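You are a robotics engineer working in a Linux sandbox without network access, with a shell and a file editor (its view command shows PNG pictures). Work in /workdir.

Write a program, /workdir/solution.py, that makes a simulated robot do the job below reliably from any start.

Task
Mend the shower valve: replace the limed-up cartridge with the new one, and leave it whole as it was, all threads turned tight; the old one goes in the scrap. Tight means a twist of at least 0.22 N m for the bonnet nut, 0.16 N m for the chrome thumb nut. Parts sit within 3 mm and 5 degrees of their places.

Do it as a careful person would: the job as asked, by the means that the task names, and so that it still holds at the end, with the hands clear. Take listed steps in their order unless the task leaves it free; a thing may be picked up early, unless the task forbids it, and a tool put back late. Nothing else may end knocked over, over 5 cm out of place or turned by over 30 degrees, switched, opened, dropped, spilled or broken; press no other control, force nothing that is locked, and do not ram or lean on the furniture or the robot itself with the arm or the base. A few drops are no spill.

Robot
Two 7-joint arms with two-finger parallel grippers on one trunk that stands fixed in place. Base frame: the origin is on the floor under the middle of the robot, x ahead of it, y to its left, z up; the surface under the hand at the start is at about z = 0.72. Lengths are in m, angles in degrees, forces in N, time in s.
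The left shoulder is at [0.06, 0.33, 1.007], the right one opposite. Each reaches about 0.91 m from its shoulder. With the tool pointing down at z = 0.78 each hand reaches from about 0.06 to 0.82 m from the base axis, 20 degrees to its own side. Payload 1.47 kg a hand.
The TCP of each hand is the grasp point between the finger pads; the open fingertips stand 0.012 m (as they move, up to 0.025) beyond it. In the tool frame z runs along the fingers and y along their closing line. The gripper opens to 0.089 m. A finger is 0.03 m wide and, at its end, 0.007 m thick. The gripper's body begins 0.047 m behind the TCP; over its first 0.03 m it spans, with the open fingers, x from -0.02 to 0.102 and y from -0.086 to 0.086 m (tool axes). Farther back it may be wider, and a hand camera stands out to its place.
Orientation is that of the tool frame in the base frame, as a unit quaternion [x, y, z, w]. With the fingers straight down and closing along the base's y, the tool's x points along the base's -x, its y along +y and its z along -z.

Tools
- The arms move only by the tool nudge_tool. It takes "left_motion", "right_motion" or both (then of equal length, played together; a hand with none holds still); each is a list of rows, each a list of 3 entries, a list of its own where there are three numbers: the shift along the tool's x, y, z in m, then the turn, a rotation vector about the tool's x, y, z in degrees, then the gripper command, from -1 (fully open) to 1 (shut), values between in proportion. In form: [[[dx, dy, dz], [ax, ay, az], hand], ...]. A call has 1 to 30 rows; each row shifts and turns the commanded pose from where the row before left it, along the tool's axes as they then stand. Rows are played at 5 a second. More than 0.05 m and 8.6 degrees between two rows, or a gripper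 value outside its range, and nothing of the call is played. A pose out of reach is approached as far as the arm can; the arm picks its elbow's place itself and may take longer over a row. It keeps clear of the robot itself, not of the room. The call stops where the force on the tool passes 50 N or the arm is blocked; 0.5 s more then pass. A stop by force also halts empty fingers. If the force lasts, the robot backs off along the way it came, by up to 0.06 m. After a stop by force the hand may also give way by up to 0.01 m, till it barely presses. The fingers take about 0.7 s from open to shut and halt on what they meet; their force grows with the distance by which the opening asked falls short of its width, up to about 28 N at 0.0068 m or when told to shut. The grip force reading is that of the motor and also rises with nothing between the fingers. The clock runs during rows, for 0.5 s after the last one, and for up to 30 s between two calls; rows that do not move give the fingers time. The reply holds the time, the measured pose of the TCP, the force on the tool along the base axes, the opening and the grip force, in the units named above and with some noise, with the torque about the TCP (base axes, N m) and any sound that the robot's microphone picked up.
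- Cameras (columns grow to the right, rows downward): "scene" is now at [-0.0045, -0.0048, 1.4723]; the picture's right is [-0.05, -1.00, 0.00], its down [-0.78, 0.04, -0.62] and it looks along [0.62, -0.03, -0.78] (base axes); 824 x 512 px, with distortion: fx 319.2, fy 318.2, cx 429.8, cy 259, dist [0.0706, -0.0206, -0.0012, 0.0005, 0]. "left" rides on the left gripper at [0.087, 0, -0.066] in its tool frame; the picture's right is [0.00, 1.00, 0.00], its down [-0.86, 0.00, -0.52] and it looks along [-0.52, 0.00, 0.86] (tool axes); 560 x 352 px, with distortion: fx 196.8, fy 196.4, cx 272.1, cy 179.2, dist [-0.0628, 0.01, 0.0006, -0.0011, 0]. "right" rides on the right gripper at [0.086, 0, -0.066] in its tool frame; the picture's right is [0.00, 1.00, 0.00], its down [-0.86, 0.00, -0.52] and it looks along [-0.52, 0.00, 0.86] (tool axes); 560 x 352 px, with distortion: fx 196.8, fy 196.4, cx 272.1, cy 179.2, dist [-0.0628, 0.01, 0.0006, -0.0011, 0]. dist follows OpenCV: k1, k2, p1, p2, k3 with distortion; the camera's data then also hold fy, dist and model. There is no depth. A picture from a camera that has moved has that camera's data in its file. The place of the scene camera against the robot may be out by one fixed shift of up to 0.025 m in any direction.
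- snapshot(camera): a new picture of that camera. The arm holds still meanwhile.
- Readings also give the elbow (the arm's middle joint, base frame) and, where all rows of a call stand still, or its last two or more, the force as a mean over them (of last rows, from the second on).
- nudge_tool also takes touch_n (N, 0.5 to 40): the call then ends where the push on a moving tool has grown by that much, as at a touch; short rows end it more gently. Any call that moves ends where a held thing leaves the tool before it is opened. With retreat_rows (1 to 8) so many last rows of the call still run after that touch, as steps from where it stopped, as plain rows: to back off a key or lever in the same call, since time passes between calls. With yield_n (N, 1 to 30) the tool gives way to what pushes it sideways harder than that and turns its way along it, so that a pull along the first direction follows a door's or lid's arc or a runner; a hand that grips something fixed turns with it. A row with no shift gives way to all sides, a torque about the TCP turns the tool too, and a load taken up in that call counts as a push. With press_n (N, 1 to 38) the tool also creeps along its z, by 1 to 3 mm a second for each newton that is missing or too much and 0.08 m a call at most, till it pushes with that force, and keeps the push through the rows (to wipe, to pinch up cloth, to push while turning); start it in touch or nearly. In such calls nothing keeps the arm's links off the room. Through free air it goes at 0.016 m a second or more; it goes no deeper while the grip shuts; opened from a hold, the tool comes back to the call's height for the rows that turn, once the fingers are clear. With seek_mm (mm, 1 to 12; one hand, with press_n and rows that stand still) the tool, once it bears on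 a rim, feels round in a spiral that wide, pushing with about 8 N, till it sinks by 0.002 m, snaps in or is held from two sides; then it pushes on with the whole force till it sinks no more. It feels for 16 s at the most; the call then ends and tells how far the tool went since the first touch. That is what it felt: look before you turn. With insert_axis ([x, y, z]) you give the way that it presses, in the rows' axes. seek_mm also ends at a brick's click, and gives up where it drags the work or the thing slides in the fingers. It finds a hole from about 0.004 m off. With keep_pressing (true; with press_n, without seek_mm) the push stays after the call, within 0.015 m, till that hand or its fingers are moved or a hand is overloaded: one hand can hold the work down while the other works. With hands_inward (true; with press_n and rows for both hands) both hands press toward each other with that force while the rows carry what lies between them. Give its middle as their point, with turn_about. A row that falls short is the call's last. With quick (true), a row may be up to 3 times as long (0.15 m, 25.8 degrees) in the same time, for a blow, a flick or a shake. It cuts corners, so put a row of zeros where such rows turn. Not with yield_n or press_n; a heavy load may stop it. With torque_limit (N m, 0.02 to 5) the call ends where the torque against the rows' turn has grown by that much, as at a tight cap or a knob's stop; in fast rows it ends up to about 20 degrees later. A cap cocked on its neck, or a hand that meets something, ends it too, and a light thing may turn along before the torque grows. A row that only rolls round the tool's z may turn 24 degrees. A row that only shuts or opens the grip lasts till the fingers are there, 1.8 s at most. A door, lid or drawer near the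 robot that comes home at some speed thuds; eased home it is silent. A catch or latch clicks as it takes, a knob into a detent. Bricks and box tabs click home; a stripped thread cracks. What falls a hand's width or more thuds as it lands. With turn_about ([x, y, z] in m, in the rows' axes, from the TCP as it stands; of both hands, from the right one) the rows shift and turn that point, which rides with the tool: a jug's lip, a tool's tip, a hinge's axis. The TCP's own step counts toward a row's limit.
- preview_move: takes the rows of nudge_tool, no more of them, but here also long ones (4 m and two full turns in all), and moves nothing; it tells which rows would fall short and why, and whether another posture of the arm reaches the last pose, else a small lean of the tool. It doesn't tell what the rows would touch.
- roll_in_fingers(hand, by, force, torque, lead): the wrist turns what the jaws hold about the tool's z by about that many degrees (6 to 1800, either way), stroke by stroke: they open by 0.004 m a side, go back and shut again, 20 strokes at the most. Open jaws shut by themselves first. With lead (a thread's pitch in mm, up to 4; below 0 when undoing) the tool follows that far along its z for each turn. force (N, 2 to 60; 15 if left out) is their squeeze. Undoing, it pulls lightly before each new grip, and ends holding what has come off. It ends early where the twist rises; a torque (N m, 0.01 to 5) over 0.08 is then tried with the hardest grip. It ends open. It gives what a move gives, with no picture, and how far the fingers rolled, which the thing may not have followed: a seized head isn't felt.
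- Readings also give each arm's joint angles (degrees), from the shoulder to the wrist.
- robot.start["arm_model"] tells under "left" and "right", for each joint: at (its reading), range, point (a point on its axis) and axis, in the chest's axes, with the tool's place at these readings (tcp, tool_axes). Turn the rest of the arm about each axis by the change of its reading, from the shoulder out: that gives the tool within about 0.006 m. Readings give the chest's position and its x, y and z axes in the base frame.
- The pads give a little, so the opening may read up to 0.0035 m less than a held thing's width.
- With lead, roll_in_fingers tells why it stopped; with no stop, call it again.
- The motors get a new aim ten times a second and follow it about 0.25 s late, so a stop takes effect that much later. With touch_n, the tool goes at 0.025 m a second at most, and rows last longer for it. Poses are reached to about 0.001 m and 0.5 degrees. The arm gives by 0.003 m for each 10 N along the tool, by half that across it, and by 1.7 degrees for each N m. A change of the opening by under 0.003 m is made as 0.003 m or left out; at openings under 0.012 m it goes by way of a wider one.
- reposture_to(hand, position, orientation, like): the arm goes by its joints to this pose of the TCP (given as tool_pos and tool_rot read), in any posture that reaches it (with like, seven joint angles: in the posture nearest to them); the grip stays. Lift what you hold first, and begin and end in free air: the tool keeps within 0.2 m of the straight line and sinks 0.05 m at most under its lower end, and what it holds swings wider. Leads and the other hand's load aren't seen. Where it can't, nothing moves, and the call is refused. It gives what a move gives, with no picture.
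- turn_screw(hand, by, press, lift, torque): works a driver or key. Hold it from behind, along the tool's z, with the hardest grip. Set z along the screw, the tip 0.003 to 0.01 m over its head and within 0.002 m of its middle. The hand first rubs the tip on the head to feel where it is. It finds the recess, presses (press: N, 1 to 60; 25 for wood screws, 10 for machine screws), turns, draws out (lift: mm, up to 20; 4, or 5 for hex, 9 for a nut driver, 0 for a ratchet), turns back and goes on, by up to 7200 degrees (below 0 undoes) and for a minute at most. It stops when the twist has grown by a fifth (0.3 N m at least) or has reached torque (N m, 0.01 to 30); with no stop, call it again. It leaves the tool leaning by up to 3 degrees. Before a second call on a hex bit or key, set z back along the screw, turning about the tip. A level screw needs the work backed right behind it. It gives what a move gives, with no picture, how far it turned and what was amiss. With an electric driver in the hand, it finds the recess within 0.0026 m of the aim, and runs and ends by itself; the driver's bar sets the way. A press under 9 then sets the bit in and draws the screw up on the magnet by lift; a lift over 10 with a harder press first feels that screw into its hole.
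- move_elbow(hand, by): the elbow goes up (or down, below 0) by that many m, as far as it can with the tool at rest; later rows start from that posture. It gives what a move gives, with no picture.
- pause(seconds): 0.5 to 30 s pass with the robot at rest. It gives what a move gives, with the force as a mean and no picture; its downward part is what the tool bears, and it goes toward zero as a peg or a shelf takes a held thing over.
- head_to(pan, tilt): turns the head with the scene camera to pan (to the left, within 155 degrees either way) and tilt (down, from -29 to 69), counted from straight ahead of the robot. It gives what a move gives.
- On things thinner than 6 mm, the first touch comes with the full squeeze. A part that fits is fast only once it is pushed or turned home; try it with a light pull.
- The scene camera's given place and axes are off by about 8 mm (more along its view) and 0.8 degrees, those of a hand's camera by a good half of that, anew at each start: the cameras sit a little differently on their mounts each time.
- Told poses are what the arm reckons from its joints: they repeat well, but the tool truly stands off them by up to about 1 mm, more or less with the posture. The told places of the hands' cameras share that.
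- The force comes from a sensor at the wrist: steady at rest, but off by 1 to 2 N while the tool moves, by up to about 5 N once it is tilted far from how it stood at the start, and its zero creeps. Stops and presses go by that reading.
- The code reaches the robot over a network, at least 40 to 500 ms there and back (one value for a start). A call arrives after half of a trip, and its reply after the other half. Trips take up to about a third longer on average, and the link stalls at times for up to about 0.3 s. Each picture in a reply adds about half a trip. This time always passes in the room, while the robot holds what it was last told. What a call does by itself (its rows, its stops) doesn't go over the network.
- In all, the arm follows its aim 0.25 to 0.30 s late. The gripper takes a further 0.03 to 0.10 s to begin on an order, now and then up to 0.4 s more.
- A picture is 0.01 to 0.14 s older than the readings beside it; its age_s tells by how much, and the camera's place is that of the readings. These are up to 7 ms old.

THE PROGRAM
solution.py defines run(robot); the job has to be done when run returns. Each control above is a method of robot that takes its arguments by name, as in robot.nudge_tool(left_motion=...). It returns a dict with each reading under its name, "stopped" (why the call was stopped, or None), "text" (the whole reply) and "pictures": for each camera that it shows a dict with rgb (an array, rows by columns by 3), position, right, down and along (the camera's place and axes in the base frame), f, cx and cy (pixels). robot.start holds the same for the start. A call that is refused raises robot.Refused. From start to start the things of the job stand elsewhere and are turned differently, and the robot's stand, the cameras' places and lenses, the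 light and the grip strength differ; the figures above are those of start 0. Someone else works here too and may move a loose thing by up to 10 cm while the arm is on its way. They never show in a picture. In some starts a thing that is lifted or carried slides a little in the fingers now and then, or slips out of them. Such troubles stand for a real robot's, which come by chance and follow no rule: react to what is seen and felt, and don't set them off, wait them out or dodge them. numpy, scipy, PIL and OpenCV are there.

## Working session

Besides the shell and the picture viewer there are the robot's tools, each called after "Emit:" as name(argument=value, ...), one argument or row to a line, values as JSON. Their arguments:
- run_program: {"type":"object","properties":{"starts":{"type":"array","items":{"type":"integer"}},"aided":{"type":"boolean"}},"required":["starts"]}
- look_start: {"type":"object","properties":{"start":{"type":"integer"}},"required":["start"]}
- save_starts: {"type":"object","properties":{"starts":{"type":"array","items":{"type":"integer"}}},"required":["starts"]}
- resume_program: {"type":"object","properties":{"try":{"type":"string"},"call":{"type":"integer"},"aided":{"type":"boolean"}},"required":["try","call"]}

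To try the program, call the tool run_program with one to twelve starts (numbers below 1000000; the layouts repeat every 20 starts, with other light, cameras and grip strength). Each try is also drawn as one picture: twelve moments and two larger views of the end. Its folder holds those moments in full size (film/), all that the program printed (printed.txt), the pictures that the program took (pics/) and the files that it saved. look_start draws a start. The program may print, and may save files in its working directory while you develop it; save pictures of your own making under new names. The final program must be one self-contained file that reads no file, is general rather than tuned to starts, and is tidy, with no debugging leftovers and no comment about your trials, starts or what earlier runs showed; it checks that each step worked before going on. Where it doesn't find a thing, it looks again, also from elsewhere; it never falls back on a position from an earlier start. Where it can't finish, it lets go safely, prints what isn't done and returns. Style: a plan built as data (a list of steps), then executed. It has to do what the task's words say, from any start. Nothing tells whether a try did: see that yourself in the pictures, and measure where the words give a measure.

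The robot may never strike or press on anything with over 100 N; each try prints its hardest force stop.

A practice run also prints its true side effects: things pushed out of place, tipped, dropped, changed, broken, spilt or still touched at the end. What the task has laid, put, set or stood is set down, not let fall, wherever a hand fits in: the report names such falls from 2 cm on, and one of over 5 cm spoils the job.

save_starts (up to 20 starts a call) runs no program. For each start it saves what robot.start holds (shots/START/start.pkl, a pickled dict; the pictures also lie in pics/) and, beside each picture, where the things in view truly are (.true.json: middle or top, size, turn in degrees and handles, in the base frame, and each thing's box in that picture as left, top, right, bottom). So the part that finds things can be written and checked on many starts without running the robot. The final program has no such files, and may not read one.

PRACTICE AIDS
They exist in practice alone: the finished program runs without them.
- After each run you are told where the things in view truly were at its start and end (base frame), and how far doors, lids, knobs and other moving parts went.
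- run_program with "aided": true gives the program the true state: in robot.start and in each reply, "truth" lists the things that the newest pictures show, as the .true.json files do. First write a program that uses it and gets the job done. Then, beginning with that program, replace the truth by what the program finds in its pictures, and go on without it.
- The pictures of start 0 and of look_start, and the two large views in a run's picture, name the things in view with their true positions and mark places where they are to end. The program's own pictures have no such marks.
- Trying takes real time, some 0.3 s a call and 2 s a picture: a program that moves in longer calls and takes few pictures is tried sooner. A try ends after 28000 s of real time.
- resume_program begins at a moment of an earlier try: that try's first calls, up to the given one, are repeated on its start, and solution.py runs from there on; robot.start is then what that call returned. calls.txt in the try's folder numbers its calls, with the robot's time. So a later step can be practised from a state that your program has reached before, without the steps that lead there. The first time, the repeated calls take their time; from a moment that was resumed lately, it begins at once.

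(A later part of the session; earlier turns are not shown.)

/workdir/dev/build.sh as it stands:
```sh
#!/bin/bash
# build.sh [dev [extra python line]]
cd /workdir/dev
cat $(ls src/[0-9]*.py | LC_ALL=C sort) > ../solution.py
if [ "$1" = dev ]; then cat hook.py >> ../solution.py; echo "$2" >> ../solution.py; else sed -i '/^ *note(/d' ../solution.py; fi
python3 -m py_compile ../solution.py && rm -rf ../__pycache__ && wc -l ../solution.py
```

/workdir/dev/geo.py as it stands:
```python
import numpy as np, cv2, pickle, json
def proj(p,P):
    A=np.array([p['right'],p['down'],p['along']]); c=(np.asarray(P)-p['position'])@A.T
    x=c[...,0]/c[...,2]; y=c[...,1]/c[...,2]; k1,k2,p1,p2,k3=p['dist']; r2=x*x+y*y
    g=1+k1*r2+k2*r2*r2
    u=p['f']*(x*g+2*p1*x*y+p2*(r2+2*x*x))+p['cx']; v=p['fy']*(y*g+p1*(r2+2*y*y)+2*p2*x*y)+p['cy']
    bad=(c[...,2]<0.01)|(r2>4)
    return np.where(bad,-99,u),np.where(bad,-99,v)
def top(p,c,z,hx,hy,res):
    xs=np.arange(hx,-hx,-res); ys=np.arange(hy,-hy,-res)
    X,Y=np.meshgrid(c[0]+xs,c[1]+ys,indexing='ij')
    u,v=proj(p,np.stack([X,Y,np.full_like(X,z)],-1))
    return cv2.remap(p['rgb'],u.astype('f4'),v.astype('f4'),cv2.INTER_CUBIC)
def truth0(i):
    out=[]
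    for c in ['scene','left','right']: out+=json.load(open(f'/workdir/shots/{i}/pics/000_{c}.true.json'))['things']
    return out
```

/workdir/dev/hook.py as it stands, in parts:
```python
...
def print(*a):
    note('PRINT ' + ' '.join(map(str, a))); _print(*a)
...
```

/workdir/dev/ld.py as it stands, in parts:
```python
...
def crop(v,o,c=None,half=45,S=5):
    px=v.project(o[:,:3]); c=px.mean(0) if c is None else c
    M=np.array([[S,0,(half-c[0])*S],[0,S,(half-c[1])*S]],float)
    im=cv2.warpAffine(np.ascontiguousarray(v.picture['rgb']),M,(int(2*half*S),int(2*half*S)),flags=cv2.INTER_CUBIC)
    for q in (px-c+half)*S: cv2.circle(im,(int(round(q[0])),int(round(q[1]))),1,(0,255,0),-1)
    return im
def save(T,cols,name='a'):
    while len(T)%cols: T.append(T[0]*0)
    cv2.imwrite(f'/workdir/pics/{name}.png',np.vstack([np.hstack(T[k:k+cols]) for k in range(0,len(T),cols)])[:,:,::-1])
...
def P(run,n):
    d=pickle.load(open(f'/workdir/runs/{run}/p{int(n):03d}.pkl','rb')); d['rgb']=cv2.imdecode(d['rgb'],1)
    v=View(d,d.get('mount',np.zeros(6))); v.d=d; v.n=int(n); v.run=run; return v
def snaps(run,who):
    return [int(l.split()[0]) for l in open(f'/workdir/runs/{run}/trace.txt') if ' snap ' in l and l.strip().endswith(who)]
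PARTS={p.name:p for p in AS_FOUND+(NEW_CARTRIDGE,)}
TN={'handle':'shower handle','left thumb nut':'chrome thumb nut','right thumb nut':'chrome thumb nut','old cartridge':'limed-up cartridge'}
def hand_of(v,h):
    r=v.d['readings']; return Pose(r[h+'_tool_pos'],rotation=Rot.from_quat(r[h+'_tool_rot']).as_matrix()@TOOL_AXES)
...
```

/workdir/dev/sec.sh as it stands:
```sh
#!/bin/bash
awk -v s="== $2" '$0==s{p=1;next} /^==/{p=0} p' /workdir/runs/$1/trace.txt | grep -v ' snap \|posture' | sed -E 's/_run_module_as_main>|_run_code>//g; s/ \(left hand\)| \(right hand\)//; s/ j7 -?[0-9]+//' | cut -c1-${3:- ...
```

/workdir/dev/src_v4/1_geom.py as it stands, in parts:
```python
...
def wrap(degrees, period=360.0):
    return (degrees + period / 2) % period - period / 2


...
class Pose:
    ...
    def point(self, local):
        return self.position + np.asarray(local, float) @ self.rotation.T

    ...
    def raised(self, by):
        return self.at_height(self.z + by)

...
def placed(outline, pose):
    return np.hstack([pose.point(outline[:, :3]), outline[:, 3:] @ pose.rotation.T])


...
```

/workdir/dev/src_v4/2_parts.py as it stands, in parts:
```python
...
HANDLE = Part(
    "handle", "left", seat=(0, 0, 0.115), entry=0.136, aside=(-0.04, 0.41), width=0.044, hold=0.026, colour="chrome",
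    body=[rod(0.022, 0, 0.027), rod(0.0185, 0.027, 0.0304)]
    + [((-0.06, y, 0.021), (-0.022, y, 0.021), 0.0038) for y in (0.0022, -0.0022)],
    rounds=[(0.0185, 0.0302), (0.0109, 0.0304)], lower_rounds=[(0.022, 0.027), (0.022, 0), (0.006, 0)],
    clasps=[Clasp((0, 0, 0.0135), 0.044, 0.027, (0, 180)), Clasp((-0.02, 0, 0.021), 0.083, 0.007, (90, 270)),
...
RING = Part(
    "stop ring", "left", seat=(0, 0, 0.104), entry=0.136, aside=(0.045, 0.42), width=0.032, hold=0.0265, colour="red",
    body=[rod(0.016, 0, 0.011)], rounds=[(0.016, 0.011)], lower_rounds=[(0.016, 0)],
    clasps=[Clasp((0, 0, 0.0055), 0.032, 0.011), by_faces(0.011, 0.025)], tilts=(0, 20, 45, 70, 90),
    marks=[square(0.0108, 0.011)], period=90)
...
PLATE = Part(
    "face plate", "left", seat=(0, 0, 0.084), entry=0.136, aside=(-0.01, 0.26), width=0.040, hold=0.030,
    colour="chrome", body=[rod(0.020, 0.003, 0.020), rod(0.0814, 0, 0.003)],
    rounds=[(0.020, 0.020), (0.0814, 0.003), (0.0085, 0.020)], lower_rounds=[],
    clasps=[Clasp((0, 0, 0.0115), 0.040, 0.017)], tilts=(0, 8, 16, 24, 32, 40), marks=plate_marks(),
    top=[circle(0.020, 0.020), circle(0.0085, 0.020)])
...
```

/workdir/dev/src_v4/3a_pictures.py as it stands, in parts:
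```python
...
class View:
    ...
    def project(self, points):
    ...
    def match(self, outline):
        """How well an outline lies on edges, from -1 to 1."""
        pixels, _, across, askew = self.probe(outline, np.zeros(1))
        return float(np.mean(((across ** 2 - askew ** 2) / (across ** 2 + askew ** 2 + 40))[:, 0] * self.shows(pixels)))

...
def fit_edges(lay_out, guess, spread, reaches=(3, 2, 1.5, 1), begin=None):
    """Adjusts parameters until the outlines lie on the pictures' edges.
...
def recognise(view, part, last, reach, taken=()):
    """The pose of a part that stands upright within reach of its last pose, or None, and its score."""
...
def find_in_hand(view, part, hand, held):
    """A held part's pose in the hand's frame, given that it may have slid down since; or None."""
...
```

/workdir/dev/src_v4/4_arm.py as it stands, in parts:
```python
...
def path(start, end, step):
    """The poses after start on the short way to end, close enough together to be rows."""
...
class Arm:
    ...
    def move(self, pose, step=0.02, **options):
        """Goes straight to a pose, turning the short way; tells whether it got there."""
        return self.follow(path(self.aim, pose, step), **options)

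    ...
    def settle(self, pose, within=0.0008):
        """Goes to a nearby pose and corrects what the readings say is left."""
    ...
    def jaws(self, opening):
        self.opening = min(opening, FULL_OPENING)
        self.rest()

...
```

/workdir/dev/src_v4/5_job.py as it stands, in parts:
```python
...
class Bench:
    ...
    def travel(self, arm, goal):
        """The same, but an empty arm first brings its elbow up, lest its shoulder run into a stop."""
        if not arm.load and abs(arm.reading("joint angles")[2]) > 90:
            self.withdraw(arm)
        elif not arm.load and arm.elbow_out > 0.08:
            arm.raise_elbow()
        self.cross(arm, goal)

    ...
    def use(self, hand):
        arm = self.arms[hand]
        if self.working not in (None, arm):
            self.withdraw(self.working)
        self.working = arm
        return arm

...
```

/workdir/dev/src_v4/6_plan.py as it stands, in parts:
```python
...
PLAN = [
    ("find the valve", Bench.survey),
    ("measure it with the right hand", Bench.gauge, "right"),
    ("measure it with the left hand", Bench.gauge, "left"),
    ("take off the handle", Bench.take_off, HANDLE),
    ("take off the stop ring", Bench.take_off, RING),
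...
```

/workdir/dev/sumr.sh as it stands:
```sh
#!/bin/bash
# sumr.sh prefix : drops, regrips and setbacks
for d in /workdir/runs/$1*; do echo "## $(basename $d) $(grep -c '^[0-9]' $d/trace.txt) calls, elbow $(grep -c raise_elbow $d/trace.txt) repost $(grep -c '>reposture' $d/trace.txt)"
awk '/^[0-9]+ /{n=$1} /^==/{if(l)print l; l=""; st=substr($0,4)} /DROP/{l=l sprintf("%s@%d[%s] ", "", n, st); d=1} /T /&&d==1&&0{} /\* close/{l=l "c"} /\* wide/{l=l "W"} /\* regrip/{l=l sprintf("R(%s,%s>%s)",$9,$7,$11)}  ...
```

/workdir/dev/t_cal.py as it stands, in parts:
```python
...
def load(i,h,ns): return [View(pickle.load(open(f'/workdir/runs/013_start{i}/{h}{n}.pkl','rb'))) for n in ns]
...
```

```bash
cd /workdir/dev; cat > t_yaw.py <<'E'
exec(open('ld.py').read())
def fih(view, part, hand, held):
    pose = find_in_hand(view, part, hand, held)
    if pose is None: return None
    marks = np.vstack(part.marks)
    def laid(p): return placed(marks, hand @ pose @ Pose(yaw=p[0]))
    sc=[(view.match(laid([y])),y) for y in np.arange(-12,12.1,0.5)]
    m,g=max(sc)
    fit,seen=fit_edges(lambda p:[(view,laid(p))],[g],[1.0],(2,1.5,1))
    return fit[0],seen,m,pose
for part in (HANDLE,PLATE,RING):
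  print(part.name); E=[]
  for d in sorted(glob.glob('/workdir/runs/0[123][0-9]_*')):
    run=os.path.basename(d)
    if int(run[:3])<18 or not os.path.exists(d+'/trace.txt'): continue
    for n in snaps(run,'check_slide'):
        try: v=P(run,n)
        except Exception: continue
        if not v.d.get('held') or v.d['held'][0]!=part.name or not v.d['truth']: continue
        T=[t for t in v.d['truth'] if t['name']==TN.get(part.name,part.name)]
        if not T: continue
        h=hand_of(v,part.hand); held=Pose(v.d['held'][1],rotation=v.d['held'][2])
        tr=wrap(T[0]['yaw']+90-(h@held).yaw,part.period)
        r=fih(v,part,h,held)
        if r: print(run,n,'grip %.0f true %.1f est %.1f err %.1f seen %.2f m %.2f z %.4f'%(held.yaw,tr,r[0],r[0]-tr,r[1],r[2],r[3].z))
        else: print(run,n,None)
E
python3 t_yaw.py
```

```text
handle
019_start32 355 grip -150 true -0.3 est -1.7 err -1.4 seen 0.79 m 0.75 z -0.0260
019_start34 361 grip -150 true -1.1 est -1.1 err -0.0 seen 0.63 m 0.78 z -0.0260
019_start35 350 grip -150 true -0.3 est -0.6 err -0.3 seen 0.97 m 0.96 z -0.0260
019_start36 42 grip -30 true -1.7 est -2.0 err -0.3 seen 0.63 m 0.77 z -0.0480
019_start36 406 grip -150 true 0.8 est 0.1 err -0.7 seen 0.66 m 0.90 z -0.0260
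019_start37 352 grip -150 true -0.0 est -4.0 err -3.9 seen 0.57 m 0.65 z -0.0260
019_start38 353 grip -150 true -0.1 est -1.8 err -1.7 seen 0.74 m 0.91 z -0.0260
019_start39 357 grip -30 true 0.6 est -2.2 err -2.9 seen 0.43 m 0.70 z -0.0260
019_start43 353 grip -150 true -0.0 est -4.1 err -4.1 seen 0.47 m 0.66 z -0.0260
019_start44 355 grip -30 true 0.8 est -1.9 err -2.7 seen 0.61 m 0.68 z -0.0260
019_start47 395 grip -30 true -0.4 est -1.3 err -1.0 seen 0.45 m 0.68 z -0.0260
019_start51 352 grip -150 true 0.0 est -0.0 err -0.0 seen 0.61 m 0.91 z -0.0260
029_start1 629 grip -150 true -0.3 est -4.0 err -3.7 seen 0.42 m 0.66 z -0.0260
029_start1 634 grip -150 true 0.7 est 0.4 err -0.3 seen 0.63 m 0.62 z -0.0413
029_start6 659 grip -150 true -1.0 est -0.8 err 0.2 seen 0.50 m 0.88 z -0.0260
029_start6 665 grip -150 true 0.0 est -0.8 err -0.8 seen 0.71 m 0.61 z -0.0405
029_start8 595 grip -30 true 0.0 est -1.5 err -1.5 seen 0.66 m 0.73 z -0.0260
029_start9 887 grip -150 true 0.1 est -0.3 err -0.5 seen 0.40 m 0.74 z -0.0260
030_start11 472 grip -150 true 1.2 est -1.8 err -3.0 seen 0.63 m 0.75 z -0.0260
030_start12 536 grip -150 true -0.2 est -1.4 err -1.2 seen 0.79 m 0.75 z -0.0260
030_start15 407 grip -150 true -1.0 est -3.9 err -2.9 seen 0.61 m 0.83 z -0.0248
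030_start16 374 grip -150 true 1.0 est -0.8 err -1.9 seen 0.52 m 0.55 z -0.0260
030_start17 374 grip -150 true -0.9 est -2.4 err -1.5 seen 0.63 m 0.89 z -0.0260
030_start18 351 grip -150 true -0.1 est -1.2 err -1.1 seen 0.59 m 0.67 z -0.0260
030_start2 388 grip -30 true 0.0 est -2.2 err -2.2 seen 0.66 m 0.67 z -0.0260
030_start24 352 grip -30 true 0.3 est -2.4 err -2.6 seen 0.55 m 0.62 z -0.0260
030_start3 422 grip -150 true -0.4 est -4.1 err -3.7 seen 0.61 m 0.67 z -0.0260
030_start33 463 grip -150 true 1.0 est -3.1 err -4.1 seen 0.57 m 0.71 z -0.0260
030_start36 361 grip -150 true 3.1 est -0.9 err -4.0 seen 0.29 m 0.73 z -0.0260
030_start47 384 grip -30 true -0.1 est -1.6 err -1.5 seen 0.34 m 0.69 z -0.0260
face plate
019_start32 214 grip -105 true 0.2 est 0.8 err 0.7 seen 0.37 m 0.66 z -0.0300
019_start33 215 grip -105 true -0.1 est -0.5 err -0.4 seen 0.69 m 0.75 z -0.0300
019_start34 229 grip -105 true 0.2 est -0.3 err -0.5 seen 0.74 m 0.76 z -0.0300
019_start35 214 grip -120 true -0.1 est -0.1 err -0.0 seen 0.40 m 0.79 z -0.0300
019_start36 233 grip -105 true 0.4 est -1.1 err -1.5 seen 0.36 m 0.72 z -0.0300
019_start37 210 grip -105 true 0.0 est 0.4 err 0.3 seen 0.29 m 0.66 z -0.0300
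019_start38 220 grip -90 true -0.2 est -0.2 err -0.1 seen 0.68 m 0.69 z -0.0300
019_start39 213 grip -120 true -0.2 est 0.0 err 0.3 seen 0.37 m 0.67 z -0.0300
019_start43 213 grip -90 true -0.2 est -0.2 err -0.1 seen 0.75 m 0.68 z -0.0300
019_start44 221 grip -105 true 0.1 est 0.2 err 0.1 seen 0.62 m 0.74 z -0.0300
019_start47 258 grip -105 true 0.0 est 0.1 err 0.1 seen 0.61 m 0.71 z -0.0300
019_start51 215 grip -90 true 0.1 est 0.1 err -0.0 seen 0.70 m 0.67 z -0.0300
029_start1 498 grip -45 true -0.5 est -0.6 err -0.2 seen 0.42 m 0.89 z -0.0300
029_start6 416 grip -105 true -0.7 est -0.1 err 0.6 seen 0.59 m 0.73 z -0.0300
029_start8 306 grip -90 true 0.0 est 0.1 err 0.1 seen 0.74 m 0.69 z -0.0300
029_start8 339 grip -90 true -0.0 est 0.6 err 0.6 seen 0.37 m 0.64 z -0.0300
029_start9 460 grip -90 true 0.1 est 0.2 err 0.0 seen 0.67 m 0.67 z -0.0285
030_start11 323 grip -90 true -0.0 est -0.1 err -0.0 seen 0.61 m 0.68 z -0.0328
030_start12 409 grip -90 true -0.0 est -0.0 err -0.0 seen 0.56 m 0.69 z -0.0300
030_start15 264 grip -105 true 0.0 est -0.4 err -0.4 seen 0.55 m 0.74 z -0.0300
030_start16 222 grip -90 true 0.2 est -0.1 err -0.3 seen 0.70 m 0.67 z -0.0300
030_start17 222 grip -105 true 1.1 est 1.2 err 0.0 seen 0.77 m 0.74 z -0.0363
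030_start17 229 grip -105 true 1.1 est -2.9 err -4.0 seen 0.15 m 0.39 z -0.0349
030_start18 220 grip -90 true 0.1 est 0.4 err 0.3 seen 0.27 m 0.62 z -0.0300
030_start2 251 grip -105 true 0.1 est 0.0 err -0.1 seen 0.45 m 0.73 z -0.0300
030_start24 219 grip -90 true 0.1 est -0.1 err -0.2 seen 0.47 m 0.68 z -0.0300
030_start3 225 grip -105 true 3.1 est 3.5 err 0.4 seen 0.75 m 0.70 z -0.0370
030_start3 230 grip -105 true 3.1 est 3.4 err 0.3 seen 0.71 m 0.70 z -0.0372
030_start3 234 grip -105 true 3.3 est 5.0 err 1.7 seen 0.21 m 0.43 z -0.0355
030_start3 240 grip -105 true 3.9 est 3.6 err -0.3 seen 0.76 m 0.70 z -0.0363
030_start3 244 grip -105 true 8.3 est 7.8 err -0.5 seen 0.75 m 0.69 z -0.0329
030_start3 249 grip -105 true 7.6 est 8.0 err 0.4 seen 0.70 m 0.69 z -0.0330
030_start3 288 grip -90 true -0.2 est -0.1 err 0.0 seen 0.47 m 0.66 z -0.0300
030_start33 122 grip -90 true -0.0 est 0.1 err 0.1 seen 0.74 m 0.67 z -0.0350
030_start33 294 grip -90 true -0.0 est -0.5 err -0.5 seen 0.58 m 0.66 z -0.0300
030_start36 219 grip -90 true 0.0 est -0.3 err -0.3 seen 0.56 m 0.68 z -0.0300
030_start47 231 grip -90 true -0.3 est 0.0 err 0.3 seen 0.44 m 0.64 z -0.0300
stop ring
019_start32 334 grip -120 true 0.7 est 2.5 err 1.7 seen 0.88 m 0.73 z -0.0265
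019_start34 338 grip -150 true 0.1 est 0.5 err 0.4 seen 0.80 m 0.85 z -0.0265
019_start35 328 grip -105 true -1.3 est 5.0 err 6.3 seen 0.32 m 0.42 z -0.0265
019_start36 386 grip -75 true -1.1 est 0.5 err 1.6 seen 0.77 m 0.62 z -0.0265
019_start37 332 grip -75 true 0.8 est -1.0 err -1.8 seen 0.37 m 0.57 z -0.0265
019_start38 331 grip -105 true 0.1 est 3.8 err 3.7 seen 0.83 m 0.71 z -0.0280
019_start39 334 grip -150 true -0.5 est -1.4 err -0.9 seen 0.97 m 0.90 z -0.0265
019_start43 328 grip -150 true -0.3 est -1.0 err -0.7 seen 0.70 m 0.92 z -0.0279
019_start43 334 grip -150 true -0.3 est 0.5 err 0.8 seen 0.88 m 0.95 z -0.0265
019_start44 333 grip -105 true 0.2 est 1.5 err 1.3 seen 0.54 m 0.63 z -0.0265
019_start47 373 grip -105 true -2.1 est -0.6 err 1.5 seen 0.66 m 0.63 z -0.0281
019_start51 331 grip -75 true -0.1 est 2.0 err 2.1 seen 0.81 m 0.52 z -0.0265
029_start1 609 grip -105 true -0.1 est 1.0 err 1.1 seen 0.78 m 0.70 z -0.0265
029_start6 632 grip -75 true -0.0 est -1.9 err -1.9 seen 0.81 m 0.56 z -0.0278
029_start6 638 grip -75 true -0.0 est 1.5 err 1.5 seen 0.97 m 0.66 z -0.0265
029_start8 574 grip -75 true 2.0 est 1.1 err -0.9 seen 0.95 m 0.64 z -0.0265
029_start9 696 grip -105 true -0.1 est 1.5 err 1.5 seen 0.58 m 0.52 z -0.0265
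030_start11 448 grip -75 true -0.2 est 0.5 err 0.7 seen 0.30 m 0.69 z -0.0265
030_start12 514 grip -165 true 2.2 est 1.0 err -1.2 seen 0.80 m 0.95 z -0.0278
030_start15 384 grip -105 true -0.1 est 0.5 err 0.6 seen 0.80 m 0.70 z -0.0265
030_start16 352 grip -75 true 0.0 est -0.5 err -0.5 seen 0.51 m 0.53 z -0.0265
030_start17 352 grip -105 true -0.0 est 0.4 err 0.5 seen 0.98 m 0.75 z -0.0281
030_start18 328 grip -105 true -0.3 est -0.1 err 0.3 seen 0.79 m 0.58 z -0.0277
030_start2 367 grip -105 true 0.1 est 4.4 err 4.2 seen 0.72 m 0.57 z -0.0265
030_start24 331 grip -105 true -3.1 est -0.6 err 2.5 seen 0.80 m 0.70 z -0.0295
030_start3 402 grip -105 true 0.1 est -2.5 err -2.6 seen 0.39 m 0.47 z -0.0265
030_start33 441 grip -105 true -1.9 est -3.0 err -1.1 seen 0.29 m 0.52 z -0.0265
030_start33 446 grip -105 true -2.9 est 11.9 err 14.9 seen 0.19 m 0.21 z -0.0286
030_start36 339 grip -105 true -0.7 est 0.9 err 1.6 seen 0.75 m 0.54 z -0.0265
030_start47 361 grip -75 true 0.8 est 1.5 err 0.7 seen 0.75 m 0.84 z -0.0265
```

```bash
cd /workdir/runs; for d in 019_* 029_* 030_*; do f=$d/trace.txt; echo "$d | $(grep 'handle yaw' $f | tail -1 | awk '{printf "%.1f",$4}') | $(grep 'T shower handle' $f | tail -1| cut -c24-) | $(grep 'T stop ring' $f | tail -1 | cut -c20-)| $(grep 'T face plate' $f | tail -1 | cut -c21-) | $(grep 'T new cart' $f | tail -1 | cut -c24-)"; done; cd ../dev; python3 - <<'E'
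exec(open('ld.py').read())
for d in sorted(glob.glob('/workdir/runs/0[123][0-9]_*')):
    run=os.path.basename(d)
    if run[:3] not in('019','029','030'): continue
    n=snaps(run,'fit')
    if not n: continue
    v=P(run,n[-1]); print(run,[(t['name'][:6],t['yaw']) for t in v.d['truth'] if t['name'] in('shower handle','stop ring','face plate','new cartridge')])
E
```

```text
019_start32 | -0.5 |  0.456 0.000 0.851 y-90 t0 |  0.475 0.000 0.830 y-89 t0|  0.476 0.000 0.815 y-90 t0 |  0.473 0.000 0.806 y-90 t0
019_start33 |  |  0.369 0.391 0.735 y-64 t1 |  0.464 0.420 0.725 y0 t0|  0.425 0.000 0.815 y-90 t0 |  0.423 -0.001 0.806 y-90 t0
019_start34 | -0.9 |  0.555 -0.001 0.850 y-91 t0 |  0.575 -0.001 0.830 y-90 t0|  0.575 0.000 0.815 y-90 t0 |  0.573 -0.001 0.806 y-89 t0
019_start35 | -1.3 |  0.455 0.050 0.850 y-91 t1 |  0.476 0.050 0.830 y-91 t0|  0.476 0.050 0.815 y-90 t0 |  0.473 0.050 0.806 y-90 t0
019_start36 | 0.2 |  0.455 -0.001 0.851 y-89 t0 |  0.476 -0.001 0.830 y-91 t0|  0.475 0.001 0.815 y-90 t0 |  0.473 0.000 0.806 y-90 t0
019_start37 | -0.4 |  0.505 0.000 0.850 y-90 t0 |  0.525 -0.001 0.830 y-89 t0|  0.525 0.001 0.815 y-90 t0 |  0.523 0.000 0.806 y-90 t0
019_start38 | -0.4 |  0.455 -0.051 0.851 y-90 t0 |  0.475 -0.050 0.830 y-90 t0|  0.475 -0.050 0.815 y-90 t0 |  0.473 -0.050 0.806 y-90 t0
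019_start39 | 0.1 |  0.405 0.049 0.850 y-89 t0 |  0.425 0.050 0.830 y-90 t0|  0.425 0.051 0.815 y-90 t0 |  0.423 0.050 0.806 y-91 t0
019_start43 | -0.7 |  0.555 -0.051 0.850 y-90 t0 |  0.575 -0.051 0.830 y-90 t0|  0.575 -0.050 0.815 y-90 t0 |  0.573 -0.050 0.806 y-91 t0
019_start44 | 0.2 |  0.355 -0.001 0.850 y-89 t0 |  0.375 0.001 0.830 y-90 t0|  0.375 0.000 0.815 y-90 t0 |  0.373 0.000 0.806 y-90 t0
019_start47 | -0.4 |  0.506 -0.101 0.850 y-90 t0 |  0.526 -0.100 0.830 y-93 t0|  0.525 -0.100 0.815 y-90 t0 |  0.523 -0.100 0.807 y-90 t0
019_start51 | 0.1 |  0.455 0.000 0.851 y-89 t0 |  0.475 0.000 0.830 y-90 t0|  0.476 0.001 0.815 y-90 t0 |  0.474 0.000 0.806 y-90 t0
029_start1 | 0.8 |  0.556 0.049 0.850 y-89 t0 |  0.575 0.049 0.830 y-90 t0|  0.576 0.051 0.815 y-90 t0 |  0.573 0.050 0.806 y-90 t0
029_start6 | -0.5 |  0.555 0.050 0.850 y-90 t0 |  0.575 0.049 0.830 y-90 t0|  0.575 0.050 0.815 y-90 t0 |  0.572 0.050 0.806 y-90 t0
029_start8 | -0.1 |  0.356 0.000 0.850 y-90 t0 |  0.375 0.000 0.830 y-88 t0|  0.375 0.000 0.815 y-90 t0 |  0.373 0.000 0.806 y-90 t0
029_start9 | -0.1 |  0.404 0.000 0.850 y-90 t0 |  0.424 0.000 0.830 y-90 t0|  0.425 0.000 0.815 y-90 t0 |  0.423 0.000 0.806 y-90 t0
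030_start11 | 0.7 |  0.455 -0.001 0.850 y-89 t0 |  0.474 -0.001 0.830 y-90 t0|  0.475 0.000 0.815 y-90 t0 |  0.473 0.000 0.806 y-90 t0
030_start12 | -0.0 |  0.455 -0.001 0.850 y-90 t0 |  0.475 0.000 0.830 y2 t0|  0.475 0.001 0.815 y-90 t0 |  0.473 -0.001 0.806 y-90 t0
030_start15 | -1.4 |  0.455 0.051 0.851 y-91 t0 |  0.475 0.050 0.830 y-90 t0|  0.476 0.050 0.815 y-90 t0 |  0.473 0.050 0.806 y-90 t0
030_start16 | 0.3 |  0.455 0.000 0.850 y-89 t0 |  0.475 -0.001 0.830 y-90 t0|  0.476 0.000 0.815 y-90 t0 |  0.473 0.000 0.806 y-90 t0
030_start17 | -1.2 |  0.506 0.000 0.850 y-91 t0 |  0.526 -0.001 0.830 y-90 t0|  0.525 0.001 0.815 y-90 t0 |  0.523 0.000 0.806 y-90 t0
030_start18 | -0.4 |  0.455 -0.050 0.850 y-90 t0 |  0.476 -0.051 0.830 y-90 t0|  0.475 -0.050 0.815 y-90 t0 |  0.474 -0.050 0.806 y-90 t0
030_start2 | -0.3 |  0.555 -0.101 0.851 y-90 t0 |  0.575 -0.101 0.830 y-90 t0|  0.575 -0.100 0.815 y-90 t0 |  0.573 -0.100 0.806 y-91 t0
030_start24 | -0.4 |  0.356 0.000 0.850 y-90 t0 |  0.374 0.000 0.830 y-93 t0|  0.375 0.000 0.815 y-90 t0 |  0.373 0.000 0.806 y-90 t0
030_start3 | -0.2 |  0.555 -0.050 0.850 y-90 t0 |  0.575 -0.050 0.830 y-90 t0|  0.576 -0.050 0.815 y-90 t0 |  0.573 -0.049 0.806 y-88 t1
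030_start33 | 0.1 |  0.405 0.000 0.850 y-89 t0 |  0.425 0.000 0.830 y-93 t0|  0.425 0.000 0.815 y-90 t0 |  0.424 0.000 0.806 y-90 t0
030_start36 | 2.4 |  0.454 0.000 0.850 y-87 t1 |  0.476 0.000 0.830 y-91 t0|  0.476 0.000 0.815 y-90 t0 |  0.474 0.000 0.806 y-89 t0
030_start47 | -0.6 |  0.505 -0.101 0.850 y-90 t0 |  0.525 -0.101 0.830 y-89 t0|  0.526 -0.100 0.815 y-90 t0 |  0.523 -0.100 0.806 y-90 t0
019_start32 [('new ca', -90.0), ('face p', -90.0), ('shower', -90.0)]
019_start34 [('new ca', -89.0), ('face p', -90.0), ('shower', -91.0)]
019_start35 [('new ca', -90.0), ('face p', -90.0), ('shower', -91.0)]
019_start36 [('new ca', -90.0), ('face p', -90.0), ('shower', -89.0)]
019_start37 [('new ca', -90.0), ('face p', -90.0), ('shower', -90.0)]
019_start38 [('new ca', -90.0), ('face p', -90.0), ('shower', -90.0)]
019_start39 [('new ca', -90.0), ('face p', -90.0), ('shower', -89.0)]
019_start43 [('new ca', -90.0), ('face p', -90.0), ('shower', -90.0)]
019_start44 [('new ca', -90.0), ('face p', -90.0), ('shower', -89.0)]
019_start47 [('new ca', -91.0), ('face p', -90.0), ('shower', -90.0)]
019_start51 [('new ca', -90.0), ('face p', -90.0), ('shower', -90.0)]
029_start1 [('new ca', -89.0), ('face p', -90.0), ('stop r', -89.0), ('shower', -89.0)]
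029_start6 [('new ca', -90.0), ('face p', -90.0), ('stop r', -90.0), ('shower', -90.0)]
029_start8 [('new ca', -90.0), ('face p', -90.0), ('stop r', -88.0), ('shower', -90.0)]
029_start9 [('new ca', -90.0), ('face p', -90.0), ('stop r', -90.0), ('shower', -90.0)]
030_start11 [('new ca', -90.0), ('face p', -90.0), ('stop r', -90.0), ('shower', -89.0)]
030_start12 [('new ca', -90.0), ('face p', -90.0), ('stop r', 1.0), ('shower', -90.0)]
030_start15 [('new ca', -90.0), ('face p', -90.0), ('shower', -91.0)]
030_start16 [('new ca', -89.0), ('face p', -90.0), ('shower', -89.0)]
030_start17 [('new ca', -90.0), ('face p', -90.0), ('shower', -90.0)]
030_start18 [('new ca', -90.0), ('face p', -90.0), ('shower', -90.0)]
030_start2 [('new ca', -90.0), ('face p', -90.0), ('stop r', -90.0), ('shower', -90.0)]
030_start24 [('new ca', -90.0), ('face p', -90.0), ('shower', -90.0)]
030_start3 [('new ca', -90.0), ('face p', -90.0), ('stop r', -90.0), ('shower', -90.0)]
030_start33 [('new ca', -90.0), ('face p', -90.0), ('stop r', -93.0), ('shower', -89.0)]
030_start36 [('new ca', -87.0), ('face p', -90.0), ('shower', -87.0)]
030_start47 [('new ca', -90.0), ('face p', -90.0), ('shower', -90.0)]
```

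```bash
cd /workdir/runs; for d in 019_start47 030_start24 030_start33 030_start12 029_start8; do echo "## $d"; grep -n 'T stop ring\|located stop\|== .*ring' $d/trace.txt | cut -c1-90 | tail -22; done
```

```text
## 019_start47
78:== take off the stop ring
198:        T stop ring 0.566 0.320 0.725 y-30 t0
481:== fit the stop ring
484:      * located stop ring 0.5665 0.3196 yaw 59.7
492:        T stop ring 0.524 -0.100 0.889 y-92 t0
497:        T stop ring 0.523 -0.100 0.867 y-92 t0
500:        T stop ring 0.525 -0.100 0.867 y-92 t0
502:        T stop ring 0.526 -0.100 0.830 y-93 t0
## 030_start24
63:== take off the stop ring
193:        T stop ring 0.414 0.420 0.725 y-30 t0
435:== fit the stop ring
438:      * located stop ring 0.4140 0.4195 yaw 60.2
446:        T stop ring 0.375 0.001 0.890 y-93 t0
451:        T stop ring 0.375 0.001 0.868 y-93 t0
455:        T stop ring 0.374 0.000 0.830 y-93 t0
## 030_start33
64:== take off the stop ring
167:        T stop ring 0.465 0.420 0.725 y-30 t0
571:== fit the stop ring
574:      * located stop ring 0.4646 0.4201 yaw 59.9
583:        T stop ring 0.424 0.000 0.892 y-92 t1
588:        T stop ring 0.424 0.000 0.868 y-92 t1
590:        T stop ring 0.425 -0.001 0.866 y-92 t0
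593:        T stop ring 0.425 0.000 0.830 y-93 t0
## 030_start12
82:== take off the stop ring
99:        T stop ring 0.516 0.420 0.725 y0 t0
684:== fit the stop ring
687:      * located stop ring 0.5167 0.4200 yaw -2.2
695:        T stop ring 0.476 -0.001 0.890 y2 t0
700:        T stop ring 0.476 -0.001 0.866 y2 t0
704:        T stop ring 0.475 0.000 0.830 y2 t0
## 029_start8
63:== take off the stop ring
201:        T stop ring 0.413 0.420 0.725 y-30 t0
701:== fit the stop ring
704:      * located stop ring 0.4133 0.4204 yaw 59.9
713:        T stop ring 0.393 0.160 0.725 y-69 t0
738:        T stop ring 0.393 0.160 0.741 y-70 t0
740:        T stop ring 0.415 0.479 0.759 y-71 t1
742:        T stop ring 0.416 0.479 0.737 y-71 t1
744:        T stop ring 0.416 0.479 0.726 y-71 t0
763:      * located stop ring 0.4163 0.4792 yaw 16.8
771:        T stop ring 0.374 0.001 0.891 y-88 t0
776:        T stop ring 0.374 0.001 0.866 y-88 t0
779:        T stop ring 0.375 0.000 0.830 y-88 t0
```

```bash
cd /workdir/dev; cat > t_ring.py <<'E'
exec(open('ld.py').read())
T=[]
for d in sorted(glob.glob('/workdir/runs/0[123][0-9]_*')):
    run=os.path.basename(d)
    if run[:3] not in('015','019','029','030'): continue
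    ns=[n for n in snaps(run,'look_for') if os.path.exists(f'{d}/p{n:03d}.pkl') and pickle.load(open(f'{d}/p{n:03d}.pkl','rb'))['step']=='fit the stop ring']
    if not ns: continue
    v=P(run,ns[-1]); t=[t for t in v.d['truth'] if t['name']=='stop ring']
    if not t: continue
    t=t[0]; last=Pose([*t['centre'][:2],v.d['table']],t['yaw']+90)
    pose,s=recognise(v,RING,last,0.02)
    if pose is None: continue
    print(run,ns[-1],'err %.1f'%wrap(pose.yaw-last.yaw,90),'%.2f'%s, 'cam h %.3f'%(v.position[2]-last.z))
    T.append(crop(v,placed(RING.outline,pose)[:1],c=v.project(pose.point([0,0,0.011])),half=25,S=4))
save(T,8)
E
python3 t_ring.py
```

```text
015_start20 379 err 0.2 0.62 cam h 0.148
015_start21 416 err 0.1 0.64 cam h 0.155
015_start22 362 err 0.1 0.63 cam h 0.160
015_start23 444 err 0.1 0.77 cam h 0.158
015_start24 434 err 0.3 0.82 cam h 0.155
015_start25 378 err -0.0 0.56 cam h 0.150
015_start26 422 err -0.1 0.61 cam h 0.160
015_start27 384 err -0.2 0.72 cam h 0.162
015_start28 368 err 0.0 0.78 cam h 0.156
015_start29 365 err 0.7 0.78 cam h 0.164
015_start30 357 err -0.3 0.77 cam h 0.166
015_start31 438 err -0.0 0.66 cam h 0.164
019_start32 325 err -0.6 0.80 cam h 0.160
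019_start34 329 err -0.0 0.64 cam h 0.155
019_start35 321 err 0.2 0.81 cam h 0.160
019_start36 378 err 0.6 0.75 cam h 0.160
019_start37 324 err -0.1 0.80 cam h 0.155
019_start38 323 err 0.2 0.66 cam h 0.155
019_start39 326 err 0.2 0.81 cam h 0.151
019_start43 319 err 0.6 0.70 cam h 0.151
019_start44 325 err 0.3 0.70 cam h 0.155
019_start47 365 err -0.2 0.84 cam h 0.146
019_start51 322 err 0.8 0.70 cam h 0.157
029_start1 601 err -0.0 0.52 cam h 0.150
029_start6 624 err -0.0 0.52 cam h 0.159
029_start8 566 err -0.1 0.79 cam h 0.156
029_start9 688 err 0.4 0.54 cam h 0.151
030_start11 439 err 0.1 0.53 cam h 0.150
030_start12 506 err 0.0 0.63 cam h 0.163
030_start15 375 err 0.4 0.76 cam h 0.156
030_start16 344 err -0.0 0.47 cam h 0.148
030_start17 344 err -0.1 0.68 cam h 0.153
030_start18 319 err 0.0 0.67 cam h 0.159
030_start2 358 err -0.2 0.71 cam h 0.158
030_start24 323 err 0.1 0.59 cam h 0.151
030_start3 395 err -0.5 0.92 cam h 0.162
030_start33 432 err -0.5 0.70 cam h 0.149
030_start36 330 err -0.0 0.78 cam h 0.161
030_start47 354 err -0.2 0.73 cam h 0.147
```

```bash
cd /workdir/dev; cat > t_gap.py <<'E'
exec(open('ld.py').read())
from collections import defaultdict
G=defaultdict(list)
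for d in sorted(glob.glob('/workdir/runs/0[123][0-9]_*')):
    run=os.path.basename(d)
    if int(run[:3])<13 or not os.path.exists(d+'/trace.txt'): continue
    for n in snaps(run,'check_slide')+snaps(run,'seen_in_hand'):
        try: D=pickle.load(open(f'{d}/p{n:03d}.pkl','rb'))
        except Exception: continue
        if not D.get('held'): continue
        part=PARTS[D['held'][0]]
        if part not in (HANDLE,RING,PLATE): continue
        y=Pose(rotation=D['held'][2]).yaw
        G[part.name,int(round(y/7.5)*7.5)].append(round(1000*(D['readings']['left_finger_gap']-part.width),1))
for k in sorted(G): print(k,np.round(np.median(G[k]),2),G[k][:25])
E
python3 t_gap.py; ./sec.sh 030_start36 "fit the handle" | head -30
```

```text
('face plate', -150) 0.5 [0.5, 0.5]
('face plate', -120) 0.3 [0.3, 0.3, 0.3, 0.5]
('face plate', -105) 2.0 [2.0, 2.0, 2.0, 2.0, 2.0, 2.0, 2.2, 2.2, 2.1, 2.1, 2.0, 2.0, 2.1, 2.0, 2.0, 1.9, 2.0, 2.0, 1.9, 2.0, 2.0, 2.0, 2.1, 2.1, 2.1]
('face plate', -90) 0.4 [0.4, 0.4, 0.4, 0.4, 0.3, 0.3, 0.5, 0.5, 0.3, 0.3, 0.4, 0.3, 0.5, 0.5, 0.5, 0.5, 0.3, 0.5, 0.3, 0.3, 0.4, 0.6, 0.3, 0.3, 0.4]
('face plate', -45) 1.9 [1.9]
('handle', -150) 0.0 [-0.4, -0.4, 0.0, 0.0, 0.0, 0.0, -0.5, -0.5, 0.0, 0.0, -0.1, -0.1, -0.3, -0.3, -0.5, -0.5, 0.1, 0.1, -0.1, -0.1, 0.1, 0.0, 0.0, 0.0, -0.1]
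('handle', -30) -0.45 [-0.5, -0.5, -0.5, -0.5, -0.4, -0.4, -0.4, -0.4, -0.5, -0.5, -0.5, -0.5, -0.5, -0.5, -0.5, -0.5, -0.3, -0.3, -0.8, 0.0, 0.2, -0.1, 0.0, 0.0, 0.0]
('stop ring', -165) -0.4 [-0.4]
('stop ring', -150) 0.0 [0.0, 0.0, 0.0, 0.0, 0.0, 0.0, -0.1, -0.1, 0.0, 0.0, -0.2, -0.2]
('stop ring', -120) -0.1 [-0.1]
('stop ring', -105) -0.4 [-0.4, -0.4, -0.6, -0.6, -0.5, -0.5, -0.3, -0.3, -0.3, -0.4, -0.3, -0.4, -0.3, -0.5, -0.3, -0.4, -0.4, -0.5, -0.4, -0.4, -0.4, -0.4, -0.4]
('stop ring', -75) -0.4 [-0.4, -0.4, -0.4, -0.4, -0.5, -0.5, -0.4, -0.4, -0.4, -0.5, -0.5, -0.4, -0.4, -0.5, -0.6, -0.3, -0.4]
351 t1492 l locate>look_for>travel p 0.3790 0.4003 0.8607 e 0.2 -0.5 180.0 F 0.5 -1.8 0.1 Tz 0.01 g 0.0175 0 
      * located handle 0.4362 0.3991 yaw 29.2
353 t1494 l fit>grip>jaws p 0.3796 0.3996 0.8609 e 0.1 0.0 179.9 F 0.6 -1.5 -0.1 Tz 0.01 g 0.0595 0 
354 t1496 l fit>grip>travel p 0.4355 0.3990 0.7953 e 0.1 0.0 179.4 F 0.7 -1.7 0.1 Tz 0.01 g 0.0595 0 
355 t1499 l fit>grip>feel p 0.4353 0.3990 0.7460 e 0.1 0.1 179.4 F 0.3 -1.4 0.5 Tz 0.01 g 0.0595 0 
356 t1500 l fit>grip>settle p 0.4353 0.3989 0.7452 e 0.1 0.1 179.4 F 0.6 -1.3 0.6 Tz 0.01 g 0.0595 0 
357 t1501 l fit>grip>settle p 0.4354 0.3989 0.7463 e 0.1 0.1 179.4 F 0.3 -1.5 0.2 Tz 0.01 g 0.0595 0 
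358 t1502 l fit>grip>settle p 0.4364 0.3989 0.7463 e 0.1 0.1 179.4 F 0.3 -1.4 0.5 Tz 0.01 g 0.0595 0 
359 t1504 l fit>grip>jaws p 0.4364 0.3989 0.7463 e 0.1 0.1 179.0 F 0.2 -1.5 1.0 Tz 0.02 g 0.0439 28 
360 t1509 l fit>insert>travel p 0.4755 0.0001 0.9126 e 0.2 0.1 149.6 F 0.2 -1.2 -1.4 Tz 0.01 g 0.0437 28 
        T shower handle 0.454 0.000 0.901 y-87 t1
      * in hand [-1.000e-04  6.000e-04 -2.124e-01] seen 0.75
      * held [ 0.0002  0.     -0.026 ] pitch 0.0
362 t1510 l fit>insert>settle p 0.4757 0.0001 0.8872 e 0.1 0.0 149.6 F 0.5 -1.9 -1.3 Tz 0.00 g 0.0437 27 
        T shower handle 0.454 0.000 0.876 y-87 t1
363 t1511 l fit>insert>settle p 0.4755 -0.0006 0.8881 e 0.1 0.0 149.6 F 0.5 -1.7 -1.3 Tz 0.00 g 0.0437 27 
364 t1512 l fit>insert>settle p 0.4756 -0.0007 0.8873 e 0.1 0.0 149.6 F 0.5 -1.6 -1.4 Tz 0.01 g 0.0437 27 
365 t1517 l fit>insert>feel p 0.4754 -0.0003 0.8622 e 0.1 0.0 149.6 F 0.9 -1.5 0.0 Tz 0.01 g 0.0437 27 stopped in row 20: touch
        T shower handle 0.454 0.000 0.850 y-87 t1
366 t1518 l fit>release>jaws p 0.4753 -0.0003 0.8621 e 0.1 0.0 149.6 F 0.6 -1.5 0.2 Tz 0.01 g 0.0580 0 
367 t1519 l fit>release p 0.4747 -0.0007 0.8980 e 0.1 0.0 149.6 F 0.6 -1.4 0.0 Tz 0.00 g 0.0580 0 
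368 t1520 l fit>standing_proud p 0.4749 -0.0009 0.9088 e 0.2 0.1 149.6 F 0.6 -1.2 0.0 Tz 0.01 g 0.0580 0 
369 t1522 l fit>standing_proud>jaws p 0.4749 0.0002 0.9091 e 0.1 0.0 149.6 F 0.4 -1.7 0.0 Tz 0.01 g 0.0240 0 
370 t1523 l fit>standing_proud p 0.4749 0.0001 0.9090 e 0.1 0.0 149.6 F 0.4 -1.7 0.0 Tz 0.00 g 0.0240 0 
371 t1526 l fit>standing_proud>feel p 0.4749 -0.0002 0.8907 e 0.1 0.0 149.6 F 0.6 -1.4 0.5 Tz 0.00 g 0.0240 0 stopped in row 15: touch
372 t1527 l fit>standing_proud p 0.4752 -0.0010 0.9104 e 0.2 0.1 149.7 F 0.4 -1.3 -0.3 Tz 0.00 g 0.0240 0 
      * proud 0.1
373 t1529 l fit>travel p 0.4279 0.0266 0.9454 e 0.1 0.1 149.6 F 0.4 -1.5 0.0 Tz -0.01 g 0.0240 0 
      * handle yaw 2.4149610576472758
```

```bash
cd /workdir/dev; cat > x_facet.py <<'E'
def facets(bench, part):
    arm = bench.use('left'); out = []
    seat = bench.seat(part)
    arm.jaws(part.width + 0.016)
    bench.travel(arm, (seat @ Pose([0, 0, part.hold], 180)).raised(0.05))
    for yaw in range(180, 134, -3):
        arm.settle(seat @ Pose([0, 0, part.hold], yaw))
        arm.jaws(0.0); out.append((180 - yaw, round(1000 * (arm.gap - part.width), 1), arm.twist))
        arm.jaws(part.width + 0.016)
    arm.move(arm.aim.raised(0.05))
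    print(part.name, out)
PLAN[1:] = [PLAN[2], ('f', facets, HANDLE), PLAN[3], ('f', facets, RING)]
E
./build.sh dev "$(cat x_facet.py)"
```

```text
1791 ../solution.py
```

Emit:
run_program(
  starts=[36],
  aided=true,
)

```text
start 36: the program ran to its end; ended at 199 s after 137 calls; force stops 0; side effects: none; picture: runs/031_start36/film.png
truly, at the start (base frame, m): new cartridge middle [0.602, -0.245, 0.77], turned -75.0 degrees; face plate middle [0.475, 0.0, 0.814], turned -90.0 degrees; shower handle middle [0.455, 0.0, 0.85], turned -90.0 degrees; chrome thumb nut middle [0.475, 0.06, 0.814], turned -90.0 degrees; chrome thumb nut middle [0.475, -0.06, 0.814], turned -90.0 degrees; scrap top [0.635, 0.36, 0.724], turned -90.0 degrees; scrap tray middle [0.635, 0.36, 0.735], turned -90.0 degrees
truly, at the end (base frame, m): new cartridge middle [0.602, -0.245, 0.77], turned -75.0 degrees; face plate middle [0.475, 0.0, 0.814], turned -90.0 degrees; stop ring middle [0.475, 0.0, 0.83], turned -92.0 degrees; shower handle middle [0.416, 0.39, 0.735], turned -64.0 degrees; chrome thumb nut middle [0.475, 0.06, 0.814], turned -90.0 degrees; chrome thumb nut middle [0.475, -0.06, 0.814], turned -90.0 degrees; limed-up cartridge middle [0.473, 0.0, 0.806], turned -92.0 degrees; scrap top [0.635, 0.36, 0.724], turned -90.0 degrees; shower valve leaflet middle [0.87, 0.012, 0.853], turned -92.0 degrees; scrap tray middle [0.635, 0.36, 0.735], turned -90.0 degrees
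handle [(0, -0.3, -0.01), (3, -0.3, 0.0), (6, -0.1, 0.0), (9, -0.1, -0.02), (12, -0.1, -0.02), (15, -0.3, -0.01), (18, -0.8, -0.01), (21, -0.3, 0.0), (24, -0.1, 0.0), (27, -0.1, 0.0), (30, -0.1, -0.01), (33, -0.3, -0.01), (36, -0.8, -0.01), (39, -0.3, -0.01), (42, -0.3, 0.0), (45, -0.1, 0.0)]
stop ring [(0, -0.4, 0.0), (3, -0.4, 0.0), (6, -0.1, 0.0), (9, -0.1, -0.01), (12, -0.1, 0.0), (15, -0.4, -0.02), (18, -0.4, -0.02), (21, -0.4, -0.01), (24, -0.1, -0.01), (27, -0.1, -0.01), (30, -0.1, -0.02), (33, -0.1, -0.01), (36, -0.4, -0.03), (39, -0.4, -0.02), (42, -0.4, 0.0), (45, -0.1, -0.01)]
The valve is mended.
```

```bash
cd /workdir/runs; for d in 0[123]*; do [ -f $d/trace.txt ] && n=$(grep -c 'T scrap tray' $d/trace.txt) && [ $n -gt 1 ] && echo $d $n && grep -B2 'T scrap tray' $d/trace.txt | cut -c1-120; done | head -40; echo; cd ../dev; ./sumr.sh 030
```

```text
018_start34 2
8 snap right _run_module_as_main>_run_code>gauge
9 t19 r _run_code>gauge>travel p 0.5764 0.0012 0.9107 e 0.0 0.0 -90.0 F -0.1 -0.2 0.3 Tz 0.00 g 0.0889 0 j7 -65 
        T scrap tray 0.735 0.360 0.735 y-90 t0
--
122 t714 l put_aside>set_down>travel p 0.5893 0.1943 0.9326 e 0.1 -0.7 -41.6 F -0.3 0.4 0.0 Tz 0.00 g 0.0000 22 j7 144 
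        T scrap 0.747 0.371 0.724 y-89 tNone
        T scrap tray 0.747 0.371 0.735 y-89 t0
021_start3 2
8 snap right _run_module_as_main>_run_code>gauge
9 t19 r _run_code>gauge>travel p 0.5779 -0.0461 0.9098 e -0.0 -0.2 -89.8 F -0.2 -0.2 0.3 Tz 0.00 g 0.0889 0 j7 -64 
        T scrap tray 0.735 0.310 0.735 y-90 t0
--
        T shower handle 0.656 0.293 0.735 y173 t180
        T scrap 0.741 0.308 0.724 y-91 tNone
        T scrap tray 0.741 0.308 0.735 y-91 t0
025_start5 2
8 snap right _run_module_as_main>_run_code>gauge
9 t22 r _run_code>gauge>travel p 0.4801 -0.0559 0.9098 e 0.0 0.0 -90.2 F -0.4 0.1 0.2 Tz 0.00 g 0.0888 0 j7 -61 
        T scrap tray 0.635 0.310 0.735 y-90 t0
--
        T shower handle 0.578 0.258 0.753 y-88 t148
        T scrap 0.647 0.313 0.724 y-86 tNone
        T scrap tray 0.647 0.313 0.735 y-86 t0
025_start7 2
8 snap right _run_module_as_main>_run_code>gauge
9 t20 r _run_code>gauge>travel p 0.5241 -0.0998 0.9093 e 0.2 0.0 -90.0 F 0.0 0.5 -0.2 Tz 0.00 g 0.0888 0 j7 -69 
        T scrap tray 0.685 0.260 0.735 y-90 t0
--
        T shower handle 0.605 0.160 0.737 y-112 t90
        T scrap 0.688 0.261 0.724 y-89 tNone
        T scrap tray 0.688 0.261 0.735 y-89 t0
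029_start6 2
10 snap right _run_module_as_main>_run_code>gauge
11 t24 r _run_code>gauge>travel p 0.5728 0.0496 0.9108 e -0.0 -0.2 -89.8 F -0.2 0.1 0.2 Tz 0.00 g 0.0888 0 j7 -48 
        T scrap tray 0.735 0.410 0.735 y-90 t0
--
144 t776 l _run_code>scrap>travel p 0.7040 0.3786 0.9065 e 0.0 0.0 -119.9 F 0.6 -0.5 -0.1 Tz 0.00 g 0.0000 22 j7 54 
        T scrap 0.737 0.410 0.724 y-89 tNone
        T scrap tray 0.737 0.410 0.735 y-89 t0

## 030_start11 487 calls, elbow 12 repost 1
 <slip> cR(0.024,12>68.0) <fingers did not close on the right thumb nut> cR(0.024,28>62.0) <fingers met something on their way down to the right thumb nut> cR(0.024,48>-28.0) <slip> cR(0.024,48>48.0)cR(0.024,8>68.0)cc
## 030_start12 552 calls, elbow 35 repost 3
 <slip> c
 <slip> cccccWcR(0.024,8>68.0)cc
 <slip> cR(0.024,8>68.0)cc
 <slip> c
## 030_start15 423 calls, elbow 13 repost 0
 <new cartridge would not go onto its seat> 
## 030_start16 389 calls, elbow 11 repost 0
 <fingers did not close on the right thumb nut> 
## 030_start17 389 calls, elbow 13 repost 0
 <fingers did not close on the right thumb nut> 
## 030_start18 366 calls, elbow 10 repost 1
## 030_start2 404 calls, elbow 12 repost 0
 <slip> cc
## 030_start24 366 calls, elbow 10 repost 0
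## 030_start3 438 calls, elbow 12 repost 0
 <face plate would not go onto its seat>  <slip> c
## 030_start33 476 calls, elbow 13 repost 0
 <slip> ccccccWcc
 <slip> c
## 030_start36 376 calls, elbow 11 repost 0
## 030_start47 399 calls, elbow 10 repost 0
 <fingers did not close on the face plate> 
```

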